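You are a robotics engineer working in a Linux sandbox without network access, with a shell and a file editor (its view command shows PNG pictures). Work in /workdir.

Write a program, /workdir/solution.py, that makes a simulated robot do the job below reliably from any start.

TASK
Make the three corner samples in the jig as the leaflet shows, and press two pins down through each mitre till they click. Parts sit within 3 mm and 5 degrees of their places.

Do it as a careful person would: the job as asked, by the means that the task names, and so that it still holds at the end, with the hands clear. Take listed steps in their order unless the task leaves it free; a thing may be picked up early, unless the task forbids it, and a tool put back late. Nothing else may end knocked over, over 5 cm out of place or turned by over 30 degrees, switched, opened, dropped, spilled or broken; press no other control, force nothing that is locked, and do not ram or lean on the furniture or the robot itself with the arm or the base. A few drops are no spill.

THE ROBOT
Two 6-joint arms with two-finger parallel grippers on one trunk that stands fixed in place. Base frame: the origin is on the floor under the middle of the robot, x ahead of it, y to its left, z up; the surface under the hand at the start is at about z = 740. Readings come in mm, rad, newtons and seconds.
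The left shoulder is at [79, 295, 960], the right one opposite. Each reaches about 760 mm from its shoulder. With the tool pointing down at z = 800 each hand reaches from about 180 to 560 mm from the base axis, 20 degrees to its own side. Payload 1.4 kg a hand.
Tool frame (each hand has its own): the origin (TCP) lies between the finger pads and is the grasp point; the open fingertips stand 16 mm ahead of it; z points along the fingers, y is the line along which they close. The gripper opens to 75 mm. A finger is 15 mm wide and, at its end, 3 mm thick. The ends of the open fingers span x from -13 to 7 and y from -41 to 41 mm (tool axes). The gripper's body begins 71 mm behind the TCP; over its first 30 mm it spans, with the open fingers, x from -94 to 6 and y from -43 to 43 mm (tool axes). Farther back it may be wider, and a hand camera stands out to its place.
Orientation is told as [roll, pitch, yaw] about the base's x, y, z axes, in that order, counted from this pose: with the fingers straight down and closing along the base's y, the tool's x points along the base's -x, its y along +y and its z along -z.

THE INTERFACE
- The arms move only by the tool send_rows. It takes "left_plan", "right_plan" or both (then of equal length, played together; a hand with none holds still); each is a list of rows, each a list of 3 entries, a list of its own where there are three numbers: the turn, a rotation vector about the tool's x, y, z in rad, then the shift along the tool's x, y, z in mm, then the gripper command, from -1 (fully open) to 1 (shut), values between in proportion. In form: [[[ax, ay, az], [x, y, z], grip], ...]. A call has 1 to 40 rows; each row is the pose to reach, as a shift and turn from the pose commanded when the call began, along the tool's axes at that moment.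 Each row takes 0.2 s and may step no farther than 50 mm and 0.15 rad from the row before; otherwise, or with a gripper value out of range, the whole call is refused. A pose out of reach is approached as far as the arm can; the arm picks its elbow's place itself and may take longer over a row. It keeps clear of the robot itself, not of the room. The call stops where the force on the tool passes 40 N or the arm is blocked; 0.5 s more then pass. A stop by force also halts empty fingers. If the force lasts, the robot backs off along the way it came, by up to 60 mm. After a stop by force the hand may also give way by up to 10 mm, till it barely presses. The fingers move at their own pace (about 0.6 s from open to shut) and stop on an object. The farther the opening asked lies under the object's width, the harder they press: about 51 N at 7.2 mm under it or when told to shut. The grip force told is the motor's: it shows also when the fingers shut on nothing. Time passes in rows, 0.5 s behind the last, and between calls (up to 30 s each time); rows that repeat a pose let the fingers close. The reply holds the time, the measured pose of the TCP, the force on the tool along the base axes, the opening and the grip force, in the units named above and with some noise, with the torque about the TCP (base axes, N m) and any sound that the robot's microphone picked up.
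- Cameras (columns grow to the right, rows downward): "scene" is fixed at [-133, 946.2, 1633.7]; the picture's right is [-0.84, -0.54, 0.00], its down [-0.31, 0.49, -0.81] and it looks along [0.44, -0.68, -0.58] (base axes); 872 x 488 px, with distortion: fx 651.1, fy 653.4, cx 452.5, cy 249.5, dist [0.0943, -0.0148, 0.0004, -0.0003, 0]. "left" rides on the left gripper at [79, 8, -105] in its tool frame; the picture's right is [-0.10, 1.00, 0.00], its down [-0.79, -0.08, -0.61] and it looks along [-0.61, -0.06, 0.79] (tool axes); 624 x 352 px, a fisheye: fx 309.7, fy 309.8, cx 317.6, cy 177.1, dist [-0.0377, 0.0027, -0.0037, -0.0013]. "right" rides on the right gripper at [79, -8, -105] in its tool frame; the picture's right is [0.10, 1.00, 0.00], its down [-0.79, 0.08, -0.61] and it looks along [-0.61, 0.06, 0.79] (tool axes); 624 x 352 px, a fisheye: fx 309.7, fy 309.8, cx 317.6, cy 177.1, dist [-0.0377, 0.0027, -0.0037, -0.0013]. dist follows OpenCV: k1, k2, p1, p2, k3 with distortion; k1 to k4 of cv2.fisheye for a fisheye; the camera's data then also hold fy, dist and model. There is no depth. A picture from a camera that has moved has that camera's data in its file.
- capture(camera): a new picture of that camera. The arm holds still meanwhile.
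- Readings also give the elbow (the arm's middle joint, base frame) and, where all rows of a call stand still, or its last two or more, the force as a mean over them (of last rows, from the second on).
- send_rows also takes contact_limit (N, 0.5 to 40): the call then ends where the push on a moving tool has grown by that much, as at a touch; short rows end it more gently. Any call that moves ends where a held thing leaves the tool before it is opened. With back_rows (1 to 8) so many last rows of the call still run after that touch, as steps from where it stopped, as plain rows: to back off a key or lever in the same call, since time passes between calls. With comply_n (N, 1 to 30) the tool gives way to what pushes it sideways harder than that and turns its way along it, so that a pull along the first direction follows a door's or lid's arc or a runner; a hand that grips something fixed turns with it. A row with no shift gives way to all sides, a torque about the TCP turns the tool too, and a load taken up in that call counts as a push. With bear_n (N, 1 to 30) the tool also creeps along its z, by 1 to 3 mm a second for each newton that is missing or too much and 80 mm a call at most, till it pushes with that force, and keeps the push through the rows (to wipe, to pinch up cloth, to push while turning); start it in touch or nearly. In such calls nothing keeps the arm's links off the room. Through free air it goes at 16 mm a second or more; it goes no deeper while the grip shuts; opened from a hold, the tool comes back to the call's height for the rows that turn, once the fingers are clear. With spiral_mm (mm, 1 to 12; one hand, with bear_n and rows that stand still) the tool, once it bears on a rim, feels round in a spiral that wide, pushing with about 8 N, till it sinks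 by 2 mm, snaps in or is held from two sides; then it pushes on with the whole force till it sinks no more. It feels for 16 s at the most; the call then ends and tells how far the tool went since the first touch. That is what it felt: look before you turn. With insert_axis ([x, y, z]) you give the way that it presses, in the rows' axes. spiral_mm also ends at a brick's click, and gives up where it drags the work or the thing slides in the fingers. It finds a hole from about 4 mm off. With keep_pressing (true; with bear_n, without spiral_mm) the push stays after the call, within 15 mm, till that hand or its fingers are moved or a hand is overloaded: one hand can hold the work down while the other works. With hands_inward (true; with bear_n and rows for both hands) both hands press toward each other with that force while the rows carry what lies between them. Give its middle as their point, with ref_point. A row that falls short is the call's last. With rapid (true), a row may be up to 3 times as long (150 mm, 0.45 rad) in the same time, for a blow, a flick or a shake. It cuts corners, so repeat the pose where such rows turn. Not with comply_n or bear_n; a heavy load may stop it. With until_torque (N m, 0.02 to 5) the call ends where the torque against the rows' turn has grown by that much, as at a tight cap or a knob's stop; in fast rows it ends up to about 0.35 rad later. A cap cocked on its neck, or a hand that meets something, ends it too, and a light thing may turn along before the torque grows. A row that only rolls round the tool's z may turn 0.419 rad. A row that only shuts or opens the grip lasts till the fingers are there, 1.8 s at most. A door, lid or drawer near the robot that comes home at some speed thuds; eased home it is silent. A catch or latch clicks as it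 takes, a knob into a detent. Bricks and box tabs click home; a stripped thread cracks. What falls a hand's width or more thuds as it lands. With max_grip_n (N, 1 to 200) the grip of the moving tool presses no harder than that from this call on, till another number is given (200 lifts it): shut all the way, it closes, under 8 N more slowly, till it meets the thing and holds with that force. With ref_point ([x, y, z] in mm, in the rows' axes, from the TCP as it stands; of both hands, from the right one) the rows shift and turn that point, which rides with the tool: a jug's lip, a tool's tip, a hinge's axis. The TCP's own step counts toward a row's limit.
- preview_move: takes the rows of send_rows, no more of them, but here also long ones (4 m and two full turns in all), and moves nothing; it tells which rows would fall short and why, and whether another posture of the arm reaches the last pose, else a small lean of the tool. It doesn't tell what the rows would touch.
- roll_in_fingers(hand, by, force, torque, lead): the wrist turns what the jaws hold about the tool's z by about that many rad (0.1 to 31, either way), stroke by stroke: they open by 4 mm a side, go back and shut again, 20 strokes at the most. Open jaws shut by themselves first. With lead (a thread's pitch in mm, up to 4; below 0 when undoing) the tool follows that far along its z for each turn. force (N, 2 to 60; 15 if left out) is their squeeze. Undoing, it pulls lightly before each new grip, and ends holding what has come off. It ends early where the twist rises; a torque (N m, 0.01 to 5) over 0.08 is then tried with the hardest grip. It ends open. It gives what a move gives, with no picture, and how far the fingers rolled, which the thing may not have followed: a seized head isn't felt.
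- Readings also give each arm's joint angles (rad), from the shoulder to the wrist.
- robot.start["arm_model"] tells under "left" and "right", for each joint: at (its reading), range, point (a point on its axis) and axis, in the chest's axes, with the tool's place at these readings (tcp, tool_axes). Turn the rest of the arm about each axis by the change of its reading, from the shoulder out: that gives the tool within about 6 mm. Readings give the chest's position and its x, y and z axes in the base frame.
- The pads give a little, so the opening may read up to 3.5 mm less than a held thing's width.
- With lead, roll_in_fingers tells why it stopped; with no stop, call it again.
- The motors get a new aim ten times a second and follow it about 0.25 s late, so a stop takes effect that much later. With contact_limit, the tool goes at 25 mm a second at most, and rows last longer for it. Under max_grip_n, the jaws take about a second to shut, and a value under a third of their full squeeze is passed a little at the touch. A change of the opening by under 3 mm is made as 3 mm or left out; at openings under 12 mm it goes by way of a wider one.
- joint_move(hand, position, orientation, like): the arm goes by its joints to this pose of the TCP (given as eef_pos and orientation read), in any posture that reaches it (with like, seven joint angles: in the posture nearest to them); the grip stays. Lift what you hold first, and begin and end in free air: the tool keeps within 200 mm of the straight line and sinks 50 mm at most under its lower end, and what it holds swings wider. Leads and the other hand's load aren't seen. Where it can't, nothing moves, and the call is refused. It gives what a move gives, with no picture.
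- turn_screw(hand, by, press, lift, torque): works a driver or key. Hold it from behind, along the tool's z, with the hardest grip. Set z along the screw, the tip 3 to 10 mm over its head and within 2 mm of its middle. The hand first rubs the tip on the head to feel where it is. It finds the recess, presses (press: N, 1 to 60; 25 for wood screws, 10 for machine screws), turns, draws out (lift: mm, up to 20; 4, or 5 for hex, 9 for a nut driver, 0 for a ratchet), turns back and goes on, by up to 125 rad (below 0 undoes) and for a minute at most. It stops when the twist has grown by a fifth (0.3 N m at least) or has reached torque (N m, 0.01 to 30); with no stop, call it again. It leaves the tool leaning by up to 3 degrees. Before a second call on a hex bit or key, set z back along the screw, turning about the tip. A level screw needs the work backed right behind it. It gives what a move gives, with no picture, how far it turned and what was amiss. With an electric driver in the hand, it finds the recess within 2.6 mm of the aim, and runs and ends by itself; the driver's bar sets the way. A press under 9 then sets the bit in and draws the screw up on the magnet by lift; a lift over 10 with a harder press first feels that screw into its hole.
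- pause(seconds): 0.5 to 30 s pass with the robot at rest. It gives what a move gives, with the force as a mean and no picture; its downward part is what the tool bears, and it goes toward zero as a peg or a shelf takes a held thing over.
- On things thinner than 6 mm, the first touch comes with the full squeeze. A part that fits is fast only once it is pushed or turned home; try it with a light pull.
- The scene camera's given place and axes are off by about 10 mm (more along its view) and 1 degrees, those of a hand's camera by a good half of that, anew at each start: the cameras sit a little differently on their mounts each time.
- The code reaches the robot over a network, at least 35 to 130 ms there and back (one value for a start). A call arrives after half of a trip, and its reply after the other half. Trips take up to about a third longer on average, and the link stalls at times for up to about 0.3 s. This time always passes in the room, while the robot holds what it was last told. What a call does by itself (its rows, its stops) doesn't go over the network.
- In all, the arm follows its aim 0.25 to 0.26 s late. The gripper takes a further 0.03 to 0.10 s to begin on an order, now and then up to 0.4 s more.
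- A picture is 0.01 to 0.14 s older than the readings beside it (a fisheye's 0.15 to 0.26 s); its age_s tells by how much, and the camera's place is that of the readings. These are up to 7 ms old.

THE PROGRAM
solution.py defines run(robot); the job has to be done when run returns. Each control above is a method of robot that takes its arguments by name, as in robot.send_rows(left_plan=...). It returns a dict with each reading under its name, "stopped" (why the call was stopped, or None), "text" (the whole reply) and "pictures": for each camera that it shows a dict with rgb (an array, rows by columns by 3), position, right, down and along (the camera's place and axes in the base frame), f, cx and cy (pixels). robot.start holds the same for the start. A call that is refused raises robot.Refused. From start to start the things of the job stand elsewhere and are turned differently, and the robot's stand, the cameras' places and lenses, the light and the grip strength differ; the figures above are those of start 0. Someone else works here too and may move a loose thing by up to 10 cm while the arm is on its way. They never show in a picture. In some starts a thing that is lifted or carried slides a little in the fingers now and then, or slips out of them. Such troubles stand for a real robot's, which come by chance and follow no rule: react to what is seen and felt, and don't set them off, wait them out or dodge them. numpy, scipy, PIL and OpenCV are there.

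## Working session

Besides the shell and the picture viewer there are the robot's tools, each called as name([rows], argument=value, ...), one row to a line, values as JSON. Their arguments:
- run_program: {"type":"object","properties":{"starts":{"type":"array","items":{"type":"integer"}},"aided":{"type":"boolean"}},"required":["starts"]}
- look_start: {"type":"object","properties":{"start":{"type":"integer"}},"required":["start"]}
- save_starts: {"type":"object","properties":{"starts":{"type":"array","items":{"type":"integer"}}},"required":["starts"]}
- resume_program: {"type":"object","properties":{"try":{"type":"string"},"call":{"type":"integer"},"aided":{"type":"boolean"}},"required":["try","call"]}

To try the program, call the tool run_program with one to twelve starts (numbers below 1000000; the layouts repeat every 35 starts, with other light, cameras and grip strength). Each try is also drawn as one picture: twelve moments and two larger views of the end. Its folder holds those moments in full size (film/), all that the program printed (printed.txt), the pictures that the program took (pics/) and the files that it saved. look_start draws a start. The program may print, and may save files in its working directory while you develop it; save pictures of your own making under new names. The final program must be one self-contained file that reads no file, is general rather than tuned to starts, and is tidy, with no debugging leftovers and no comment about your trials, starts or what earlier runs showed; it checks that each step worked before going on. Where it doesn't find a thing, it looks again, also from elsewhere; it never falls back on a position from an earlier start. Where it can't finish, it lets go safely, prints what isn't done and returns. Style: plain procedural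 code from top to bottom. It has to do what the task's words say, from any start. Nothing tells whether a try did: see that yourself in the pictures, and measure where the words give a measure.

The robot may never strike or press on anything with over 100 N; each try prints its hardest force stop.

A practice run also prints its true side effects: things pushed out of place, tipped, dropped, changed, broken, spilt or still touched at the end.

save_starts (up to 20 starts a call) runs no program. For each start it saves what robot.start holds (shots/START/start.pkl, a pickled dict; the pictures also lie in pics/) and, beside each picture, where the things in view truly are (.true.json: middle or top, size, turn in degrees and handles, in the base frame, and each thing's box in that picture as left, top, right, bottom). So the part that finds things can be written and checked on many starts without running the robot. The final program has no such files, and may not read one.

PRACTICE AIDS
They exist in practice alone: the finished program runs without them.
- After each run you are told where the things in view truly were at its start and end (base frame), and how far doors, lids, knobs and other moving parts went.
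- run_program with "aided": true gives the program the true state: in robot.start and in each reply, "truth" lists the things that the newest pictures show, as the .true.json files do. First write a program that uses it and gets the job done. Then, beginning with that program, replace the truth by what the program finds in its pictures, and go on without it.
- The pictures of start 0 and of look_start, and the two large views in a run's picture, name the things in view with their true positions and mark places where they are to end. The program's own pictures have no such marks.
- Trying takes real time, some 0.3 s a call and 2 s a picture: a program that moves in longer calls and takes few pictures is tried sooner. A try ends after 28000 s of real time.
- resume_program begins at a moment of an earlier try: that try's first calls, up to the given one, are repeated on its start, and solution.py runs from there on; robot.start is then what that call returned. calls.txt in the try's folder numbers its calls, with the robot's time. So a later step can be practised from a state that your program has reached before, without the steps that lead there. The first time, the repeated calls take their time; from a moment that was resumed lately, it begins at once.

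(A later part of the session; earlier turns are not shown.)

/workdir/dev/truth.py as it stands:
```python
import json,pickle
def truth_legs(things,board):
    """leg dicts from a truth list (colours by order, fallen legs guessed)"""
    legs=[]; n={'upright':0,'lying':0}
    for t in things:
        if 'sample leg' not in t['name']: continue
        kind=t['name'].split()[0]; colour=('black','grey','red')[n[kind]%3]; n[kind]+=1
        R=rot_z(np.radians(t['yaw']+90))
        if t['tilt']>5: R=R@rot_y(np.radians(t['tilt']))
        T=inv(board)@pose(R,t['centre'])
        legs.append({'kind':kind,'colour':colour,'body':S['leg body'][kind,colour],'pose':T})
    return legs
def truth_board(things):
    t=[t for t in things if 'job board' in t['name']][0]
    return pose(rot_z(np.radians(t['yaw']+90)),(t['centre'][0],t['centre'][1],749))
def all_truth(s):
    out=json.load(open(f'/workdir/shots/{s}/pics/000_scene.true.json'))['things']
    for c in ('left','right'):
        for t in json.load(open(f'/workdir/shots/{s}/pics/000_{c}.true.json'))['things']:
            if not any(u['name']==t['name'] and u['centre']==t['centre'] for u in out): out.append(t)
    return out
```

```bash
cd /workdir; df -h . | tail -1; du -sh runs shots tmp 2>/dev/null; for d in runs/048* runs/049* runs/050* runs/051* runs/052*; do echo "$d $(ls $d | wc -l)"; done; ls -la src_bak4* | head -40; cat build.py; cat exp/e25.py; cat dev/hooks.py; ls -la solution.py
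```

```text
/dev/vda        252G   23G   59G  28% /
21G	runs
179M	shots
77M	tmp
runs/048_start1015 4
runs/048_start1022 4
runs/048_start1041 4
runs/049_start421 1
runs/049_start422 0
runs/049_start426 0
runs/049_start429 0
runs/049_start430 0
runs/049_start434 0
runs/049_start435 0
runs/049_start437 0
runs/049_start439 0
runs/049_start440 0
runs/049_start443 0
runs/049_start448 0
runs/050_start456 0
runs/050_start473 0
runs/050_start476 0
runs/050_start477 0
runs/050_start479 0
runs/050_start480 0
runs/050_start482 0
runs/050_start484 0
runs/050_start485 0
runs/050_start486 0
runs/050_start487 0
runs/050_start489 0
runs/051_start473 0
runs/051_start484 0
runs/052_start473 0
runs/052_start484 0
src_bak40:
total 140
drwxr-xr-x  2 agent agent  4096 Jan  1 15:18 .
drwxr-xr-x 25 agent agent  4096 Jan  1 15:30 ..
-rw-r--r--  1 agent agent  5447 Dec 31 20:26 a_geom.py
-rw-r--r--  1 agent agent 11806 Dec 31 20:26 b_vision.py
-rw-r--r--  1 agent agent  5884 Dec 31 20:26 c_models.py
-rw-r--r--  1 agent agent 17165 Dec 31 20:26 d_arm.py
-rw-r--r--  1 agent agent 18591 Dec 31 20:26 e_plan.py
-rw-r--r--  1 agent agent 19871 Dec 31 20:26 f_find.py
-rw-r--r--  1 agent agent 14409 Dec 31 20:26 g_legs.py
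-rw-r--r--  1 agent agent 15462 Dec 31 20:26 h_pins.py
-rw-r--r--  1 agent agent  4188 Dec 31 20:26 i_loose.py
-rw-r--r--  1 agent agent  1344 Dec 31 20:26 j_run.py

src_bak41:
total 152
drwxr-xr-x  2 agent agent  4096 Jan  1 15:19 .
drwxr-xr-x 25 agent agent  4096 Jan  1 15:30 ..
-rw-r--r--  1 agent agent  5447 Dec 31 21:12 a_geom.py
-rw-r--r--  1 agent agent 11806 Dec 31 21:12 b_vision.py
-rw-r--r--  1 agent agent  5884 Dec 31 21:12 c_models.py
-rw-r--r--  1 agent agent 17191 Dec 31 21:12 d_arm.py
-rw-r--r--  1 agent agent 18655 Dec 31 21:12 e_plan.py
-rw-r--r--  1 agent agent 20027 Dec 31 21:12 f_find.py
-rw-r--r--  1 agent agent 14942 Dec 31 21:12 g_legs.py
-rw-r--r--  1 agent agent 15664 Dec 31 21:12 h_pins.py
-rw-r--r--  1 agent agent 17235 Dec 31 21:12 i_loose.py
-rw-r--r--  1 agent agent  1344 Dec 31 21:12 j_run.py

src_bak42:
total 156
drwxr-xr-x  2 agent agent  4096 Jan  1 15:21 .
drwxr-xr-x 25 agent agent  4096 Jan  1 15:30 ..
-rw-r--r--  1 agent agent  5447 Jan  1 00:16 a_geom.py
-rw-r--r--  1 agent agent 11806 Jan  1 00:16 b_vision.py
-rw-r--r--  1 agent agent  5884 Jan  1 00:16 c_models.py
-rw-r--r--  1 agent agent 17191 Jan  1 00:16 d_arm.py
-rw-r--r--  1 agent agent 18655 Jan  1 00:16 e_plan.py
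-rw-r--r--  1 agent agent 20027 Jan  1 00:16 f_find.py
import sys,glob
# build.py [experiment.py]  -> solution.py
parts=sorted(glob.glob('/workdir/src/*.py')); s=''.join(open(f).read() for f in parts)
if len(sys.argv)>1:
    s="import os\nos.environ['OMP_NUM_THREADS']=os.environ['OPENBLAS_NUM_THREADS']='1'\n"+s+'\n'+open('/workdir/dev/hooks.py').read()+'\n'+open(sys.argv[1]).read()
else:
    s=''.join(l for l in s.splitlines(True) if not l.lstrip().startswith('note('))
open('/workdir/solution.py','w').write(s); compile(s,'solution.py','exec')
_run=run
def run(robot):
    start_dev(robot); t=time.time()
    try: _run(robot)
    except TimeoutError: _print('TIME CAP')
    except Exception:
        import traceback; _print('CRASH',traceback.format_exc()[-500:])
    finally:
        save_state(); save_sends(); _print('seated',[int(l['seated']) for l in S['legs']],'pinned',len(S['pinned']),'t %.0f'%S['reply']['clock'],'pics',DEV['n'],'cpu %.0f real %.0f'%(time.process_time(),time.time()-t))
        if 'broken off' in open('log.txt').read(): _print('BROKEN OFF')
DEV['cap']=2300
import pickle,time,sys
cv2.setNumThreads(1)
np.set_printoptions(precision=2,suppress=True,linewidth=200)
DEV=dict(n=0)
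_locate=locate
def locate(hand,picture,strained=False):
    t=time.process_time(); e=tool_now(hand); p=_locate(hand,picture,strained); DEV['n']+=1; DEV['T']=p['tool']; x=offset(p['tool'],e)
    d={k:v for k,v in p.items() if k not in('soft','own')}; a=S[hand]
    pickle.dump(dict(pic=d,hand=hand,tag=DEV.get('tag',''),gap=a['gap'],mount=a['mount'],q=a['q'],holds=a['holds'] and (a['holds'].get('kind'),a['holds'].get('colour')),grasp=a.get('grasp'),board=S['board'],jig=S['jig'],
        legs=[(l['kind'],l['colour'],l['pose']) for l in S['legs']],truth=DEV.get('truth')),open('c%03d.pkl'%DEV['n'],'wb'))
    if DEV.get('v',1): print('  pic',DEV['n'],hand[0],'%.2f %d'%(p['fit']['score'],p['fit']['due']),x[:3],x[3:]*1e3,'%.1fs'%(time.process_time()-t))
    return p
def capture(camera):
    r=listen(S['robot'].capture(camera=camera)); DEV['truth']=r.get('truth'); dev_board(DEV['truth'])
    if S['reply']['clock']>DEV.get('cap',1e9): raise TimeoutError
    return prepared(r['pictures'][camera])
def deg(T): return Rotation.from_matrix(T[:3,:3]).as_euler('xyz',degrees=True)
def go(hand,T,step=35):
    q=joints_for(hand,T); ok=follow(hand,between(hand,S[hand]['q'],q,step))
    if not ok: print('GO',S['reply']['stopped'],S['reply']['text'][:200])
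def extra(): return ' | '.join(l for l in S['reply']['text'].split('\n') if not l.startswith(('left_','right_','chest','clock','left joints','right joints')))
_print=print
def print(*a,**k):
    with open('log.txt','a') as f: _print(*a,**k,file=f)
def resumed(robot,path):
    S.clear(); S.update(pickle.load(open('/workdir/runs/'+path+'/S.pkl','rb'))); S['robot']=robot; S['reply']=robot.start; build_models()
    for l in S['legs']: l['body']=S['leg body'][l['kind'],l['colour']]
def save_state():
    pickle.dump({k:v for k,v in S.items() if k not in('robot','reply')},open('S.pkl','wb'))
def pin_truth(name):
    if not DEV.get('aided'): return ''
    h=np.array([JIG_X,STATION_Y[name[0]]+HOLES_Y[name[1]],SAMPLE_TOP]); ps=[(apply(DEV['B'],t['centre'])-h+(0,0,12.5),t['tilt']) for t in DEV['truth'] or [] if t['name']=='corner pin']
    ps=[p for p in ps if norm(p[0][:2])<6]
    return '| '+' '.join('%s t%d'%(p.round(1),t) for p,t in ps)
note=print
def mm(x): return np.round(x*[1,1,1,1e3,1e3,1e3],1)
def describe(leg,m):
    T=tools_at(m['from'],m['grasp']); G=tools_at(m['to'],m['grasp'])
    return '%s n%d c%.1f w%.0f skew%.1f from %s %s to %s %s %s'%(m['hand'],m['moves'],m['cost'],m['width'],m['from']['cost'],T[:3,3].round(),T[:3,2],G[:3,3].round(),G[:3,2],'seat%.1f'%m['to']['cost'] if 'seat' in m['to'] else 'rest')
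exec(open('/workdir/dev/truth.py').read())
def peek(hand):
    if DEV.get('aided'): DEV['truth']=S['robot'].capture(camera=hand).get('truth')
def legtruth(hand,leg=None):
    if not DEV.get('aided'): return ''
    if hand: peek(hand)
    leg=DEV['leg']=leg or S[hand]['holds'] or DEV['leg']; B=DEV['B']; at=held_pose(hand)[:3,3] if leg['pose'] is None else leg['pose'][:3,3]
    ts=[t for t in DEV['truth'] if leg['kind'] in t['name']]
    if not ts: return 'unseen'
    t=min(ts,key=lambda t:norm(apply(B,t['centre'])-at)); j=[u for u in DEV['truth'] if 'jig' in u['name']]
    return '| true %s y%d t%d %s'%((apply(B,t['centre'])-seat(leg)[:3,3]-(-.4,0,.5)).round().astype(int),t['yaw']+90,t['tilt'],' '.join('JIG %s %d'%((apply(B,u['centre'])-(60,0,49)).round().astype(int),u['tilt']) for u in j if u['tilt'] or norm(apply(B,u['centre'])[:2]-(60,0))>1.5))
def start_dev(robot):
    DEV['v']=0; dev_board(robot.start.get('truth'))
def dev_board(th):
    if th and 'B' not in DEV and any('board' in t['name'] for t in th): DEV.update(aided=True,B=inv(truth_board(th)))
_send=send; DEV['sends']=[]
def send(hand,aims,**k):
    a=S[hand]; before=(a['aim'].copy(),a['q'].copy()); ok=_send(hand,aims,**k)
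    DEV['sends'].append((hand,sys._getframe(1).f_code.co_name,len(aims),*before,a['aim'].copy(),a['q'].copy(),DEV['n'],DEV.get('tag'),a['force'])); return ok
def save_sends(): pickle.dump(DEV['sends'],open('sends.pkl','wb'))

DEV['hole']=('red',0)
def loose_truth(found=None,tool=None,pin=None):
    if not DEV.get('aided'): return ''
    at=found['head']+12.5*found['shank'] if found else apply(tool,(pin['head']+pin['tip'])/2) if pin else DEV['T'][:3,3]
    ts=[(apply(DEV['B'],t['centre']),t) for t in DEV['truth'] or [] if t['name']=='corner pin']
    if not ts: return '| unseen'
    c,t=min(ts,key=lambda x:norm(x[0]-at)); way=found['shank'] if found else tool[:3,:3]@unit(pin['tip']-pin['head']) if pin else UP
    return '| true %s t%d d %s along %.1f est t%.0f'%(c.round(1),t['tilt'],(at-c).round(1),(at-c)@way,np.degrees(np.arccos(-way[2])))
def held_truth(pin):
    if not DEV.get('aided'): return ''
    tool=DEV['T']; at=apply(tool,(pin['head']+pin['tip'])/2); ts=[(apply(DEV['B'],t['centre']),t) for t in DEV['truth'] or [] if t['name']=='corner pin']
    ts=[x for x in ts if norm(x[0]-at)<15]
    if not ts: return '|'
    c,t=min(ts,key=lambda x:norm(x[0]-at)); return '| err %s t%d est t%.0f'%((at-c).round(1),t['tilt'],np.degrees(np.arccos(-(tool[:3,:3]@unit(pin['tip']-pin['head']))[2])))
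-rw-r--r-- 1 agent agent 146230 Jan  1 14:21 solution.py
```

```bash
cd /workdir; cp src/* src_bak50/; ls src_bak50; cat src/d_arm.py
```

```text
a_geom.py
b_vision.py
c_models.py
d_arm.py
e_plan.py
f_find.py
g_legs.py
h_pins.py
i_loose.py
j_run.py


# ---------------------------------------------------------------- where the hands truly are

ERROR_SPREAD = np.r_[0.05, [0.03] * 5, 30, 30, 10, [0.015] * 2, 0.002, 0.002, 0.02, 0.02, [3] * 3, [0.01] * 3, [0.008] * 6,
                     0.001, 0.0005, 0.0003, 0.0005, 0.0005, 0.0005]
LOCAL_SPREAD = np.array([0.6, 0.6, 0.6, 0.002, 0.002, 0.002])
PICTURE_SPREAD = np.array([0.2, 0.2, 0.2, 0.0007, 0.0007, 0.0007])


def error_terms(hand, q, play):
    """How joint offsets, the stand, sag, the tool's seat, gearing and play each would displace the tool."""
    T, points, _ = chain(hand, q)
    J, R, zero = jacobian(hand, q), T[:3, :3], np.zeros((3, 3))
    stand = np.block([[np.eye(3), np.cross(np.eye(3), T[:3, 3] - points[0]).T], [zero, np.eye(3)]])
    return np.hstack([J, stand[:, :5], (J * gravity_torques(hand, q))[:, 1:5], np.block([[R, zero], [zero, R]]),
                      J * (q - [0, 0.5, 1.5, 1, 1.57, 0]), J * play]) * ERROR_SPREAD


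def error_links(arm, q, terms):
    """Covariance between the error at q and the errors seen so far."""
    near = np.exp(-0.5 * (norm(arm['seen q'] - q) / 0.4) ** 2)
    return terms @ arm['seen terms'].T + np.kron(near, np.diag(LOCAL_SPREAD ** 2))


def learn_error(hand, T, noise):
    """Takes in that the tool was seen at T with this covariance (base axes)."""
    arm = S[hand]
    arm['seen'].append((arm['q'], error_terms(hand, arm['q'], arm['play']), offset(S['board'] @ T, forward(hand, arm['q'])), noise))
    if len(arm['seen']) > 60:
        apart = norm(arm['seen q'][:, None] - arm['seen q']) + np.tril(np.full((60, 60), np.inf))
        del arm['seen'][apart[:-8].min(1).argmin()]
    arm['seen q'], arm['seen terms'] = np.array([s[0] for s in arm['seen']]), np.vstack([s[1] for s in arm['seen']])
    K = np.vstack([error_links(arm, q, terms) for q, terms, _, _ in arm['seen']])
    for k, seen in enumerate(arm['seen']):
        K[6 * k:6 * k + 6, 6 * k:6 * k + 6] += seen[3] + np.diag(PICTURE_SPREAD ** 2)
    arm['seen inverse'] = np.linalg.inv(K)
    arm['seen weights'] = arm['seen inverse'] @ np.concatenate([s[2] for s in arm['seen']])
    arm['stand'] = shift(-(arm['seen weights'] @ arm['seen terms'] * ERROR_SPREAD)[6:9]) @ S['board']


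def error_at(hand, q, play=0.0):
    arm = S[hand]
    return error_links(arm, q, error_terms(hand, q, play)) @ arm['seen weights'] if arm['seen'] else np.zeros(6)


def error_doubt(hand):
    """Covariance of the tool's present true pose (base axes)."""
    arm = S[hand]
    terms = error_terms(hand, arm['q'], arm['play'])
    doubt = terms @ terms.T + np.diag(LOCAL_SPREAD ** 2 + PICTURE_SPREAD ** 2)
    if arm['seen']:
        links = error_links(arm, arm['q'], terms)
        doubt -= links @ arm['seen inverse'] @ links.T
    return doubt


def tool_at(hand, q, play=0.0):
    return inv(S['board']) @ nudged(forward(hand, q), error_at(hand, q, play))


def tool_now(hand):
    return tool_at(hand, S[hand]['q'], S[hand]['play'])


def joints_toward(hand, T):
    """The joint readings at which the tool truly is at T, be they in range or not."""
    goal = S['board'] @ T
    q = inverse(hand, goal)
    for _ in range(3 if q[2] < 0.9 else 2):
        q = inverse(hand, nudged(goal, -error_at(hand, q)))
    return q


def joints_for(hand, T):
    q = joints_toward(hand, T)
    return q if joint_margins(q).min() > 0.03 else None


def world_items():
    items = [(S['board body'], EYE), (S['jig body'], S['jig'])]
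    return items + [(leg['body'], leg['pose']) for leg in S['legs'] if leg['pose'] is not None]


def carried_items(hand, T):
    arm = S[hand]
    return hand_items(T, arm['gap']) + ([(arm['holds']['body'], T @ arm['grasp'])] if arm['holds'] else [])


def seen_from(camera, items):
    view = inv(camera)
    return [(body, view @ T) for body, T in items]


def blueness(picture):
    """About 1 where the picture has the board's colour, about -1 elsewhere."""
    logs = np.log(picture['soft'] + 10)
    blue = logs[..., 2] - logs[..., 1]
    return np.clip((blue - np.percentile(blue[logs.mean(2) > 4], 93) + 0.14) / 0.06, -1, 1).astype(np.float32)


def align_roughly(picture, camera, own, span):
    """Turns the camera till the board's blue lies where the picture is blue."""
    uv = grid(np.arange(6, 620, 7.0), np.arange(4, 350, 7.0))
    rays = pixel_rays(picture, uv)
    free = in_frame(picture, uv) & (cast(own, rays)[1] < 0)
    rays, seen = rays[free], sample(blueness(picture), uv[free])
    rows, columns = np.arange(-60, 410, 4.0), np.arange(-60, 690, 4.0)
    wide = pixel_rays(picture, grid(rows, columns)[:, ::-1])
    for reach, n in ((span, 11), (span / 4, 7)):
        due = cast(seen_from(camera, world_items()), wide)[2] == MATERIAL['blue']
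        due = cv2.GaussianBlur(2 * due.reshape(len(rows), -1).astype(np.float32) - 1, (0, 0), 0.8)
        turns = grid(*[np.linspace(-reach, reach, n)] * 3)
        scores = [(sample(due, (project(picture, rays @ rot_vec(w).T) + 60) / 4) * seen).mean() - 0.3 * w @ w for w in turns]
        camera = camera @ pose(rot_vec(turns[np.argmax(scores)]))
    return camera


def listen(reply):
    S['clicked'] |= 'snap' in reply['text']
    return reply


def capture(camera):
    return prepared(listen(S['robot'].capture(camera=camera))['pictures'][camera])


def locate(hand, picture, strained=False):
    """Finds the camera's true pose from the board and the jig, and learns the error of an unstrained arm from it."""
    arm = S[hand]
    mount, expected = arm['mount'], tool_now(hand)
    picture['own'] = own = seen_from(mount, carried_items(hand, EYE))
    axes = np.kron(np.eye(2), (S['board'] @ expected)[:3, :3])
    doubt = axes.T @ error_doubt(hand) @ axes + np.diag([2, 2, 2, 0.004, 0.004, 0.004]) ** 2 * strained
    blur = np.sqrt(np.trace(doubt[:3, :3]) / 200 ** 2 + np.trace(doubt[3:, 3:])) * picture['f']
    world = world_items()

    def views(T):
        return [(picture, seen_from(T @ mount, world) + own, (0, 1))]

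    best = None
    for span in (0, 0.11) if blur < 10 else (0.11, 0.2):
        if span:
            start = align_roughly(picture, expected @ mount, own, span) @ inv(mount)
            fit = refine(start, views, firmness(15, 15, 15, 0.05, 0.05, 0.05), (20, 10, 6, 3))
        else:
            fit = refine(expected, views, np.linalg.inv(9 * doubt), (10, 5, 3) if blur > 2.5 else (5, 3))
        if best is None or fit['score'] > best['score'] + 0.05:
            best = fit
        if best['score'] > 0.42 or best['due'] < 25:
            break
    picture['located'] = best['score'] > 0.36 and best['due'] > 25
    if picture['located'] and not strained:
        learn_error(hand, best['pose'], axes @ np.linalg.inv(best['gained'] / 8 + firmness(50, 50, 50, 0.2, 0.2, 0.2)) @ axes.T)
    picture['fit'], picture['hand'] = best, hand
    picture['tool'] = best['pose'] if picture['located'] else expected
    picture['pose'] = picture['tool'] @ mount
    return picture


def look(hand, strained=False):
    return locate(hand, capture(hand), strained)


def find_mount(hand, picture):
    """How the camera truly sits on its gripper, from the fingers' outlines in its picture."""
    def views(mount):
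        return [(picture, seen_from(mount, hand_items(EYE, S[hand]['gap'])), (0, 1))]

    told, fits = inv(forward(hand, S[hand]['q'])) @ picture['told'], []
    for step in sorted(grid([0, -6, 6], [0, -5, 5], [0, -6, 6]).tolist(), key=np.linalg.norm):
        fits.append(refine(shift(step) @ told, views, firmness(3.5, 3.5, 6.5, 0.006, 0.006, 0.006), (30, 16, 8, 4, 3)))
        if fits[-1]['score'] > 0.44:
            break
    return max(fits, key=lambda fit: fit['score'])['pose']


def find_board(pictures):
    """The board's pose in the base frame, roughly, from where the hands' cameras see its blue and its wood."""
    spots, seen = [], []
    for hand, picture in pictures.items():
        uv = grid(np.arange(6, 620, 9.0), np.arange(4, 350, 9.0))
        rays = pixel_rays(picture, uv)
        down = rays @ picture['told'][:3, :3].T
        use = in_frame(picture, uv) & (down[:, 2] < -0.35)
        use &= cast(seen_from(S[hand]['mount'], hand_items(EYE, S[hand]['gap'])), rays)[1] < 0
        eye = picture['told'][:3, 3]
        spots.append((eye + down[use] * (755 - eye[2]) / down[use, 2:])[:, :2])
        logs = np.log(sample(picture['soft'], uv[use]) + 10)
        seen.append(np.c_[sample(blueness(picture), uv[use]), np.clip((logs[:, 0] - logs[:, 2] - 0.3) / 0.15, 0, 1)])
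    spots, seen = np.vstack(spots), np.vstack(seen)
    cells = grid(np.arange(-500, 501, 5.0), np.arange(-700, 701, 5.0), [3.0])
    wood = np.any([((cells > low) & (cells < high)).all(1) for body in (S['board body'], S['jig body'])
                   for low, high in zip(body['low'], body['high'])], 0)
    blue = (np.abs(cells[:, :2]) < [165, 430]).all(1) & ~wood
    behind_jig = (np.abs(cells[:, :2] - [160, 0]) < [60, 230]).all(1)
    due = np.c_[np.where(blue, 1, -1), np.where(wood, 3, -3 * blue)] * ~behind_jig[:, None]
    due = cv2.GaussianBlur(due.reshape(201, 281, 2).astype(np.float32), (0, 0), 1.5)
    best = np.array([480.0, 0.0, 0.0])
    for reach, counts in (((220, 360, 0.3), (23, 31, 7)), ((24, 30, 0.06), (7, 7, 7))):
        tries = best + grid(*[np.linspace(-r, r, n) for r, n in zip(reach, counts)])
        scores = [(sample(due, (((spots - (x, y)) @ rot_z(yaw)[:2, :2] + (500, 700)) / 5)[:, ::-1]) * seen).sum()
                  for x, y, yaw in tries]
        best = tries[np.argmax(scores)]
    return pose(rot_z(best[2]), (best[0], best[1], 749))


# ---------------------------------------------------------------- moving the arms

STIFFNESS = np.array([80.0, 80.0, 80.0, 11.0, 11.0, 11.0])  # N m per rad
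PLAY = np.array([33, 7, 1, 5, 13, 5]) * 1e-4  # a motor turns this far to either side before its link follows
LEAST_SLIP = np.array([0.002, 0.005, 0.005, 0.005, 0.004, 0.004])
SLIP_SPREAD = np.array([0.0014, 0.003, 0.004, 0.0035, 0.0022, 0.0023])


def friction_lead(hand, ways, q=None):
    """How far each joint's aim has to lead for the joint to slide one way (1 or -1), or to rest at ease (0)."""
    load = abs(gravity_torques(hand, S[hand]['q'] if q is None else q)[1])
    return np.array([0, -2, -2, 0, 0, 0]) * 1e-3 + ways * np.array([8, 5.5 + 1.1 * load, 8, 10.3, 11, 7.2]) * 1e-3


def take_readings(reply):
    S['reply'] = listen(reply)
    for hand in HANDS:
        arm = S[hand]
        T = pose(Rotation.from_euler('xyz', reply[hand + '_orientation']).as_matrix() @ DOWN, reply[hand + '_eef_pos'])
        q = np.delete(reply[hand + '_joint angles'], 2)
        scale = np.array([1 / 0.08] * 3 + [1 / 0.0004] * 3)  # the pose is told more finely than the joints are
        A = np.vstack([jacobian(hand, q) * scale[:, None], np.eye(6) / 0.0005])
        q = q + np.linalg.lstsq(A, np.r_[offset(T, forward(hand, q)) * scale, np.zeros(6)], rcond=None)[0]
        arm['q'] = np.clip(arm.get('q', q), q - PLAY, q + PLAY)
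        arm['play'] = (q - arm['q']) / PLAY
        if arm.get('gap', 75) > 1:
            arm['shut at'] = arm['q']
        arm['gap'] = reply[hand + '_finger_gap']
        arm['force'] = np.array(reply.get(hand + '_mean force') or reply[hand + '_ft_force'])
        arm.setdefault('aim', arm['q'])


def rows_for(hand, aims):
    back, grip = inv(forward(hand, S[hand]['aim'])), 1 - S[hand]['opening'] / 37.5
    steps = [untwist(back @ forward(hand, q)) for q in aims]
    return [[step[3:].tolist(), step[:3].tolist(), grip] for step in steps]


def send(hand, aims, **options):
    """Sends joint aims, one a row where they lie near enough together. Tells whether all of them ran."""
    aims = np.clip(aims, JOINT_LOW - [0, 0, 0.1, 0, 0, 0], JOINT_HIGH)
    aims = [q for a, b in zip([S[hand]['aim'], *aims], aims) for q in between(hand, a, b, 45, 0.14)]
    for k in range(0, len(aims), 40):
        part = aims[k:k + 40]
        reply = S['robot'].send_rows(**{hand + '_plan': rows_for(hand, part)}, **options)
        S[hand]['aim'] = part[-1]
        take_readings(reply)
        if reply['stopped'] or 'short' in reply['text'] or 'out of reach' in reply['text']:
            note('  STOP', hand, reply['stopped'], extra(), tool_now(hand)[:3, 3])
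            S[hand].update(aim=S[hand]['q'], stopped=True)
            return False
    return True


def between(hand, a, b, step, turn=0.11):
    """Evenly spaced joint angles after a, up to b."""
    probes = [forward(hand, q) for q in np.linspace(a, b, 5)]
    moves = np.array([offset(y, x) for x, y in zip(probes, probes[1:])])
    n = int(np.ceil(4 * max(norm(moves[:, :3]).max() / step, norm(moves[:, 3:]).max() / turn, 1e-6)))
    return list(np.linspace(a, b, n + 1)[1:])


def follow(hand, path, extra=0.0):
    """Runs through joint angles, with each joint's aim leading by its friction's lag, and comes to rest."""
    arm = S[hand]
    lead, last, aims = friction_lead(hand, 0), arm['q'], []
    for q in path:
        moving = np.abs(q - last) > 0.0015
        lead = np.where(moving, friction_lead(hand, np.sign(q - last), q), lead)
        last = np.where(moving, q, last)
        aims.append(last + lead + extra)
    return send(hand, aims + aims[-1:])


def jump(hand, q):
    """Goes to joint angles by the robot's own joint move."""
    T = forward(hand, q)
    try:
        reply = S['robot'].joint_move(hand=hand, position=T[:3, 3].tolist(), like=np.insert(q, 2, 0).tolist(),
                                      orientation=Rotation.from_matrix(T[:3, :3] @ DOWN).as_euler('xyz').tolist())
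    except S['robot'].Refused:
        note('  REFUSED', sys.exc_info()[1])
        send(hand, [q])
        return
    take_readings(reply)
    note('  STOP jump', hand, reply['stopped']) if reply['stopped'] else None
    S[hand].update(aim=S[hand]['q'] if reply['stopped'] else q, stopped=bool(reply['stopped']))


def ease(hand):
    """Takes the strain off all joints."""
    send(hand, [S[hand]['q'] + friction_lead(hand, 0)])


def rest(hand):
    """Eases an arm in free air. Rows only add to the last aim, so their errors add up; a joint move sets the aim anew."""
    jump(hand, S[hand]['q'] + friction_lead(hand, 0))


def set_gap(hand, opening, **options):
    S[hand]['opening'] = opening
    return send(hand, [S[hand]['aim']] * 4, **options)


def line(hand, goal, step=10.0):
    """Joint angles along the straight way from the tool's present pose to the goal; None if part is out of reach."""
    start = tool_now(hand)
    way = offset(goal, start)
    n = int(np.ceil(max(norm(way[:3]) / step, norm(way[3:]) / 0.06, 1e-6)))
    path = [joints_for(hand, nudged(start, way * k / n)) for k in range(1, n + 1)]
    return None if any(q is None for q in path) else path


def board_jacobian(hand, point):
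    return np.kron(np.eye(2), S['board'][:3, :3].T) @ jacobian(hand, S[hand]['q'], point)


def settle(hand, goal, point, within, tries, slope=UP):
    """Brings a point of the tool to where it is with the tool at goal, within (across the slope, in height, in turn).

    The joints stick and slip, so each try moves only those that promise most and leaves the others at ease.
    """
    arm, urge, metric = S[hand], np.zeros(6), np.eye(6)
    metric[:2, 2] = -slope[:2]
    metric /= np.repeat(within, (2, 1, 3))[:, None]
    choices = grid(*[(False, True)] * 6)[1:]
    for _ in range(tries):
        miss = metric @ offset(goal @ shift(point), tool_now(hand) @ shift(point))
        if max(norm(miss[:2]), abs(miss[2]), norm(miss[3:])) < 1:
            break
        J = metric @ board_jacobian(hand, point)
        steps = np.linalg.solve((J.T @ J) * choices[:, None] * choices[..., None] + np.eye(6), ((J.T @ miss) * choices)[..., None])[..., 0]
        steps = np.sign(steps) * np.maximum(np.abs(steps), LEAST_SLIP) * choices
        step = steps[np.argmin(norm(miss - steps @ J.T) ** 2 + choices @ (norm(J.T) * SLIP_SPREAD) ** 2)]
        before = arm['q']
        urge = np.where(urge * step > 0, urge, 0)
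        send(hand, [before + step + friction_lead(hand, np.sign(step)) + urge])
        urge = np.where((arm['q'] - before) * step < 0.35 * step ** 2, urge + np.sign(step) * 0.6 * LEAST_SLIP, 0)


def begin(robot):
    S.clear()
    S.update(robot=robot, jig=EYE, leaflet=shift((215, 0, 0)), pins=list(PIN_PLACES), seeking=True, pinned=[],
             failed=[], clicked=False)
    build_models()
    S['legs'] = [{'kind': kind, 'colour': colour, 'body': S['leg body'][kind, colour], 'pose': None, 'seated': False,
                  'last seen': None} for kind in LEG_AXES for colour in LEG_COLOURS]
    S['holes'] = {(colour, k): np.array([JIG_X, STATION_Y[colour] + y, SAMPLE_TOP])
                  for k, y in enumerate(HOLES_Y) for colour in LEG_COLOURS}
    for hand in HANDS:
        S[hand] = {'seen': [], 'holds': None, 'opening': 75.0, 'stopped': False}
    take_readings(robot.start)
    pictures = {hand: prepared(robot.start['pictures'][hand]) for hand in HANDS}
    for hand, picture in pictures.items():
        S[hand]['mount'], S[hand]['lens'] = find_mount(hand, picture), picture
        S[hand]['open view'] = open_view(hand)
    S['board'] = find_board(pictures)
    for hand, picture in pictures.items():
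        locate(hand, picture)
```

```bash
cd /workdir; cat src/g_legs.py; cat src/j_run.py; cat dev/sub.py
```

```text
# ---------------------------------------------------------------- handling the legs

def fit_leg(leg, T, pictures, spread, reaches):
    """Refines a leg's pose T in located pictures; spread is its doubt along and about the board's axes."""
    others = [item for item in world_items() if item[0] is not leg['body']]
    backdrops = [seen_from(picture['pose'], others) + picture['own'] for picture in pictures]
    axes = np.kron(np.eye(2), T[:3, :3])

    def views(X):
        return [(picture, seen_from(picture['pose'], [(leg['body'], X)]) + backdrop, (0,))
                for picture, backdrop in zip(pictures, backdrops)]

    return refine(T, views, axes.T @ firmness(*spread) @ axes, reaches)


def fit_grasp(hand, picture, grasp):
    """Refines the held leg's pose in the tool's frame."""
    arm = S[hand]
    backdrop = seen_from(picture['pose'], world_items()) + seen_from(arm['mount'], hand_items(EYE, arm['gap']))
    axes = np.kron(np.eye(2), grasp[:3, :3])

    def views(X):
        return [(picture, seen_from(arm['mount'], [(arm['holds']['body'], X)]) + backdrop, (0,))]

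    return refine(grasp, views, axes.T @ firmness(2, 0.4, 2, 0.01, 0.04, 0.01) @ axes, (10, 5, 3))


def still_held(hand, strained=False):
    """Tells whether the leg is still in the fingers, and measures how it sits there: it may have slid."""
    arm = S[hand]
    if arm['gap'] < 10:
        note('  LOST', arm['gap'], extra())
        arm['holds']['last seen'], arm['holds'] = tool_now(hand)[:3, 3], None
        return False
    picture = look(hand, strained)
    fit = fit_grasp(hand, picture, arm['grasp'])
    if fit['score'] < 0.85 * arm['grasp score'] or norm(offset(fit['pose'], arm['grasp']) / np.repeat([2.5, 0.05], 3)) > 1:
        slid = [fit_grasp(hand, picture, shift((x, 0, z)) @ turned_about(PAD, (0, turn, 0)) @ arm['grasp'])
                for x, z, turn in grid([-8, 0, 8], [-4, 5], [-0.2, 0, 0.2])]
        note('  slid?', '%.2f' % fit['score'], '%.2f' % max(other['score'] for other in slid))
        fit = max([fit] + slid, key=lambda other: other['score'] + 0.06 * (other is fit))
    note('  grasp', DEV['n'], '%.2f %d' % (fit['score'], fit['due']), mm(offset(fit['pose'], arm['grasp'])))
    if fit['score'] > 0.2:
        arm['grasp'], arm['grasp score'] = fit['pose'], fit['score']
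    return True


def between_pads(grasp):
    """A leg's pose in the tool's frame, once the pads have squared and centred it."""
    k = np.abs(grasp[1, :3]).argmax()
    grasp = turned_about(PAD, np.cross(grasp[:3, k] * np.sign(grasp[1, k]), (0, 1, 0))) @ grasp
    return shift((0, -grasp[1, 3], 0)) @ grasp


def back_off(hand):
    T = tool_now(hand)
    return slide_to(hand, T @ BACK_OFF) or slide_to(hand, T @ shift((0, 0, -25)))


def pick(leg, move, fresh):
    """Grips a leg and lifts it. If it isn't there, its pose is forgotten; a fresh pose outweighs a poor close view."""
    hand, arm = move['hand'], S[move['hand']]
    arm['opening'], leg['last seen'] = move['width'] + move['from']['spread'], leg['pose'][:3, 3]
    T = tools_at(move['from'], move['grasp'])
    move_to(hand, T @ BACK_OFF)
    for _ in range(2):
        fit = fit_leg(leg, leg['pose'], [look(hand)], (3, 3, 0.3, 0.01, 0.01, 0.08), (12, 6, 3))
        note('  leg', DEV['n'], '%.2f %d' % (fit['score'], fit['due']), mm(offset(fit['pose'], leg['pose'])))
        if fit['score'] > 0.27:
            leg['pose'] = fit['pose']
        elif fit['score'] < 0.17 and not fresh:
            slide_to(hand, T @ BACK_OFF)
            leg['pose'] = None
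            return False
        T = tools_at(dict(move['from'], pose=leg['pose']), move['grasp'])
        slide_to(hand, T @ shift((0, 0, -14)))
    slide_to(hand, T)
    settle(hand, T, PAD, (1.5, 1.2, 0.03), 6)
    grasp, leg['pose'] = inv(tool_now(hand)) @ leg['pose'], None
    set_gap(hand, 0.0)
    note('  gap', arm['gap'], mm(offset(tool_now(hand), T)))
    if abs(arm['gap'] - move['width'] + 1) > 3.5:
        S['failed'].append(T)
        set_gap(hand, move['width'] + move['from']['spread'])
        back_off(hand)
        return False
    arm.update({'holds': leg, 'grasp': between_pads(grasp), 'grasp score': 0.4, 'width': move['width']})
    slide_to(hand, shift(move['from']['way'][0]) @ T)
    return still_held(hand)


def carry_to(hand, T):
    return slide_to(hand, T @ inv(S[hand]['grasp']))


def held_pose(hand):
    return tool_now(hand) @ S[hand]['grasp']


def leading(hand, point, force):
    """How far the joints' aims have to lead for a point of the tool to push with that force."""
    return board_jacobian(hand, point)[:3].T @ force / STIFFNESS * 1.13e-3


def shake(hand, point, miss, force):
    """Presses a point of the tool down lightly and urges it to all sides with a force, most of all against its miss."""
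    arm = S[hand]
    sink = np.linalg.solve(board_jacobian(hand, point), [0, 0, -1, 0, 0, 0]) * [0, 1, 1, 0, 0, 0]
    middle = arm['q'] + leading(hand, point, np.r_[np.clip(-0.35 * miss[:2], -1.2, 1.2), -1.5])
    middle += friction_lead(hand, np.sign(sink) * (np.abs(sink) > 0.0007))
    circle = [middle + leading(hand, point, [-force * np.cos(a), force * np.sin(a), 0]) for a in np.arange(9) * np.pi / 4]
    send(hand, [middle] + circle + [middle])


def hover(hand, T, point, within):
    """Brings the held leg to T, with most care for one point of it."""
    carry_to(hand, T)
    settle(hand, T @ inv(S[hand]['grasp']), apply(S[hand]['grasp'], point), (within, 1.5, 0.015), 8)


def enter_pocket(hand, place, aside):
    """Leads the held upright's foot into its pocket. Tells whether it will slide home when it is let go."""
    home, foot = seat(S[hand]['holds']), (0, 0, -50)
    hover(hand, shift((aside - 0.5, 0.5, 49)) @ home, foot, 0.8)
    carry_to(hand, shift((aside - 0.5, 0, 36)) @ home)
    for force in (1.5, 1.5, 2.5, 2.5, 0):
        miss = apply(held_pose(hand), foot) - apply(home, foot)
        note('  foot', miss, S[hand]['force'], legtruth(hand))
        if miss[2] < 39.3:
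            carry_to(hand, place['pose'])
            break
        if force:
            shake(hand, apply(S[hand]['grasp'], foot), miss - (aside, 0, 0), force)
    grasp = S[hand]['grasp']
    if S[hand]['gap'] > 10 and still_held(hand, True) and norm(offset(S[hand]['grasp'], grasp) / np.repeat([5, 0.09], 3)) > 1:
        return False
    return miss[2] < 39.3 or miss[2] < 43.2 and norm(miss[:2]) < 4


def enter_channel(hand, place, aside):
    """Lowers the held lying leg into its channel, or onto the near edge of it. Tells whether it got there."""
    foot, goal = (0, 0, -9), shift((aside / 2, 0, 0)) @ place['pose']
    lift = goal[2, 3] - seat(S[hand]['holds'])[2, 3]
    hover(hand, shift((0, 1, max(14 - lift, 4.5))) @ goal, foot, 0.6)
    note('  above', mm(offset(held_pose(hand), goal)))
    carry_to(hand, shift((0, 0.5, -1.5)) @ goal)
    for force in (1.5, 1.5, 0):
        miss = apply(held_pose(hand), foot) - apply(goal, foot)
        note('  down', 'tilt %.0f lift %.1f' % (np.degrees(place['tilt']), lift), miss, S[hand]['force'], legtruth(hand))
        if miss[2] < 2 and miss[0] < 2:
            return True
        if force:
            shake(hand, apply(S[hand]['grasp'], foot), miss, force)
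    return miss[2] + lift < 11 and abs(miss[0]) < 4


def tip_in(hand):
    """Barely frees a lying leg that leans in its channel, and strokes its top upright with the nearer finger's tip."""
    arm = S[hand]
    set_gap(hand, arm['width'] + 3.7)
    note('  free', arm['gap'], legtruth(hand))
    T, elbow = tool_now(hand), min(arm['q'][2], 0.9)
    tip = np.array([0.3 - 6.2 * np.sign(T[2, 0]), -np.sign(T[0, 1]) * arm['gap'] / 2, 16])
    for x, z in ((-9.3, 112.5), (-8.5, 120)):
        goal = apply(S['jig'], (JIG_X + x, apply(T, tip)[1], z))
        tools = [pose(rot_y(-more) @ T[:3, :3], goal) @ shift(-tip) for more in np.arange(0, 0.2, 0.015)]
        tool = next((tool for tool in tools if joints_toward(hand, tool)[2] > elbow), tools[-1])
        follow(hand, between(hand, arm['q'], joints_toward(hand, tool), 2.5))
        note('  tip', apply(T, tip) - (JIG_X, 0, 0), apply(tool_now(hand), tip) - (JIG_X, 0, 0), legtruth(hand))


def seat_guesses(leg):
    """Poses in which a leg may be left in its seat or stuck above it."""
    if leg['kind'] == 'upright':
        stuck = [seat(leg) @ turned_about((0, 0, -50), (0, tilt, 0)) for tilt in (-0.17, 0.17)]
        return [shift(lift * UP) @ seat(leg) for lift in range(0, 43, 7)] + [shift(38 * UP) @ T for T in stuck]
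    return [seat(leg) @ pose(rot_y(-tilt), (x, 0, lift))
            for tilt, x, lift in ((0, 0, 0), (0.24, -1.5, 6), (0.42, -2, 5.3), (0.66, -1, 4), (-0.25, 0.4, 1.7), (0, 0, 6))]


def check_seat(leg, pictures):
    """Looks, from more sides while that is unclear, whether the leg is all the way down in its seat, or stuck above it."""
    guesses, leg['pose'] = seat_guesses(leg), seat(leg)
    for _ in range(3):
        look_for(apply(leg['pose'], LEG_SPOTS[::20] @ LIKE_UPRIGHT[leg['kind']][:3, :3]) * (1, 1, 0) + SAMPLE_TOP * UP, 170, pictures)
        fits = [fit_leg(leg, guess, pictures, (0.3, 0.5, 0.6, 0.008, 0.015, 0.008), (5, 3)) for guess in guesses]
        home = [norm(offset(fit['pose'], guesses[0]) / [2.5, 2.5, 2.2, 0.05, 0.09, 0.05]) < 1 for fit in fits]
        yes, no = [max([fit['score'] for fit, there in zip(fits, home) if there == side], default=0) for side in (True, False)]
        note('  sits', DEV['n'], np.array([fit['score'] for fit in fits]), np.array(home) * 1, mm(offset(fits[0]['pose'], guesses[0])), legtruth(None, leg))
        if max(yes, no) > 0.3 and abs(yes - no) > 0.07:
            break
    leg['seated'] = yes > max(no - 0.03, 0.22)
    leg['pose'] = guesses[0] if leg['seated'] else max(fits, key=lambda fit: fit['score'])['pose'] if no > 0.27 else None


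def put(hand, wanted):
    """Sets the held leg down at a place or, where that cannot be done, at a resting place."""
    arm, leg, place = S[hand], S[hand]['holds'], wanted
    for attempt, aside in enumerate((0, 0, -2.5, 2.5, 0, 0)):
        place = destination(hand, place if attempt < 4 else None)
        if place is None:
            break
        for k, step in enumerate(place['way'][::-1]):
            (slide_to if k else move_to)(hand, shift(step) @ place['pose'] @ inv(arm['grasp']))
            if not still_held(hand):
                return
        if destination(hand, place) is not place:
            continue
        if 'seat' in place:
            reached = (enter_pocket if leg['kind'] == 'upright' else enter_channel)(hand, place, aside)
        else:
            hover(hand, shift(12 * UP) @ place['pose'], (0, 0, -45 * (leg['kind'] == 'upright')), 3)
            carry_to(hand, shift(-1.5 * UP) @ place['pose'])
            reached = held_pose(hand)[2, 3] < place['pose'][2, 3] + 5
        if reached:
            break
        S['failed'].append(tool_now(hand))
        ease(hand)
        carry_to(hand, shift(12 * UP) @ held_pose(hand))
    ease(hand)
    leg['pose'] = held_pose(hand)
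    leg['last seen'], arm['holds'] = leg['pose'][:3, 3], None
    if place and 'tilt' in place and leg['pose'][2, 3] > seat(leg)[2, 3] + 2.5:
        note('  lean', legtruth(hand, leg))
        tip_in(hand)
    set_gap(hand, arm['width'] + (place['spread'] if place else 14))
    note('  open', legtruth(hand, leg))
    back_off(hand)
    if place and 'seat' in place:
        check_seat(leg, [look(hand)])
    else:
        fit = fit_leg(leg, at_rest(leg['pose'], 6), [look(hand)], (3, 3, 0.5, 0.03, 0.03, 0.05), (12, 6, 3))
        note('  rests', DEV['n'], '%.2f %d' % (fit['score'], fit['due']), mm(offset(fit['pose'], leg['pose'])))
        leg['pose'] = at_rest(fit['pose']) if fit['score'] > 0.24 and 'seat' not in wanted else None


def seat_leg(leg):
    """Brings a leg to its seat, by as many moves as that takes."""
    for _ in range(8):
        fresh = leg['pose'] is None
        if fresh and leg['last seen'] is not None and norm((leg['last seen'] - seat(leg)[:3, 3])[:2]) < 45:
            check_seat(leg, [])
        if leg['pose'] is None:
            find_again(leg)
        move = None if leg['pose'] is None or leg['seated'] else plan_move(leg)
        note(leg['kind'], leg['colour'], 't %.0f' % S['reply']['clock'], move and describe(leg, move))
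        if move is None:
            return
        park(OTHER[move['hand']])
        if pick(leg, move, fresh):
            put(move['hand'], move['to'])
        if leg['seated']:
            return


def board_has_moved(change):
    """Takes in the board's new pose, told in its old frame. What lies on the table has stayed behind."""
    S['board'], S['leaflet'] = S['board'] @ change, inv(change) @ S['leaflet']
    for hand in HANDS:
        S[hand]['stand'] = S[hand]['stand'] @ change
    for leg in S['legs']:
        if leg['pose'] is not None and not on_board(leg['pose'][:3, 3]):
            leg['pose'] = inv(change) @ leg['pose']


def draw_board_near():
    """Takes the loose board by its pin strip and draws it a few centimetres nearer."""
    world, place = obstacles(), {'way': [(-40, 0, 0)], 'spread': 14}
    tools = [tool_pose((-59.7, y, 8.5), yaw, pitch) @ shift(-PAD)
             for y, yaw, pitch in grid([0, -40, 40], [np.pi / 2, -np.pi / 2], [-0.3, 0, 0.3, 0.5])]
    choices = [(true_cost(world, dict(place, way=[]), hand, T, 29) + posture_cost(joints_toward(hand, T)) + abs(T[1, 3]) / 40, hand, k)
               for hand in HANDS for k, T in enumerate(tools)]
    cost, hand, k = min(choices)
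    note('draw', cost, hand, tools[k][:3, 3], tools[k][:3, 2])
    if cost == np.inf:
        return
    arm, T = S[hand], tools[k]
    park(OTHER[hand])
    arm['opening'] = 43.0
    move_to(hand, T @ BACK_OFF)
    look(hand)
    slide_to(hand, T)
    settle(hand, T, PAD, (1.5, 1.2, 0.03), 6)
    set_gap(hand, 0.0)
    T, force, come = tool_now(hand), 4.0, 0.0
    while come < 41 and force < 30 and abs(arm['gap'] - 23.5) < 4:
        aim = joints_toward(hand, shift((-come - 3, 0, 0)) @ T) + leading(hand, PAD, (-force, 0, 0))
        if not send(hand, between(hand, arm['aim'], aim + friction_lead(hand, 0), 0.8)):
            break
        before, come = come, (apply(T, PAD) - apply(tool_now(hand), PAD))[0]
        note('  pull', force, come, mm(offset(tool_now(hand), T)), arm['force'])
        force += 1.5 * (come - before < 2) - 1.0 * (come - before > 5)
    send(hand, between(hand, arm['aim'], arm['q'] + friction_lead(hand, 0), 3))
    board_has_moved(shift((apply(tool_now(hand), PAD) - apply(T, PAD)) * (1, 1, 0)))
    set_gap(hand, 43.0)
    back_off(hand)
    rest(hand)
    for _ in range(2):
        expected = tool_now(hand)
        seen = look(hand, True)['tool']
        change = turned_about(seen[:3, 3], offset(expected, seen)[5] * UP)
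        change = shift((expected - seen)[:3, 3] * (1, 1, 0)) @ change
        note('  moved', mm(untwist(change)), S['board'][:3, 3])
        board_has_moved(change)


# ---------------------------------------------------------------- the job

def station_legs(colour):
    return [leg for leg in S['legs'] if leg['colour'] == colour]


def do_job():
    """The leaflet's steps: the uprights, the lying legs, the outer pins and the inner pins."""
    survey()
    if S['board'][0, 3] > 555:
        draw_board_near()
    for kind in LEG_AXES:
        for colour in 2 * LEG_COLOURS:
            upright, lying = station_legs(colour)
            leg = upright if kind == 'upright' else lying
            if not leg['seated'] and (leg is upright or upright['seated']):
                seat_leg(leg)
    from_left = sorted(S['holes'], key=lambda name: -S['holes'][name][1])
    for name in S['holes']:
        if all(leg['seated'] for leg in station_legs(name[0])) and set_pin(from_left.index(name), name):
            S['pinned'].append(name)


def let_go(hand):
    """Sets down on the board what the hand still holds."""
    if S[hand]['holds']:
        put(hand, {})
    elif holds_pin(hand):
        lay_down_pin(hand, {'head': HEAD_IN_HAND, 'tip': HEAD_IN_HAND + PIN_LENGTH * UP}, 60 * SIDE[hand], 0, 0.2)


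def run(robot):
    begin(robot)
    try:
        do_job()
    except (robot.Refused, ArithmeticError, LookupError, TypeError, ValueError) as error:
        note(__import__('traceback').format_exc())
        print(f'The job was broken off: {error!r}')
    for hand in HANDS:
        let_go(hand)
        park(hand)
    undone = [f"the {leg['colour']} {leg['kind']} leg is not in the jig" for leg in S['legs'] if not leg['seated']]
    undone += [f"the {colour} sample's {('outer', 'inner')[k]} pin is not home" for colour, k in S['holes']
               if (colour, k) not in S['pinned']]
    print('Not done: ' + '; '.join(undone) + '.' if undone else 'All three samples are made and pinned.')
def sub(f,a,b):
    f=f if '/' in f else 'src/'+f
    s=open('/workdir/'+f).read(); assert s.count(a)==1,(f,a,s.count(a)); open('/workdir/'+f,'w').write(s.replace(a,b))
```

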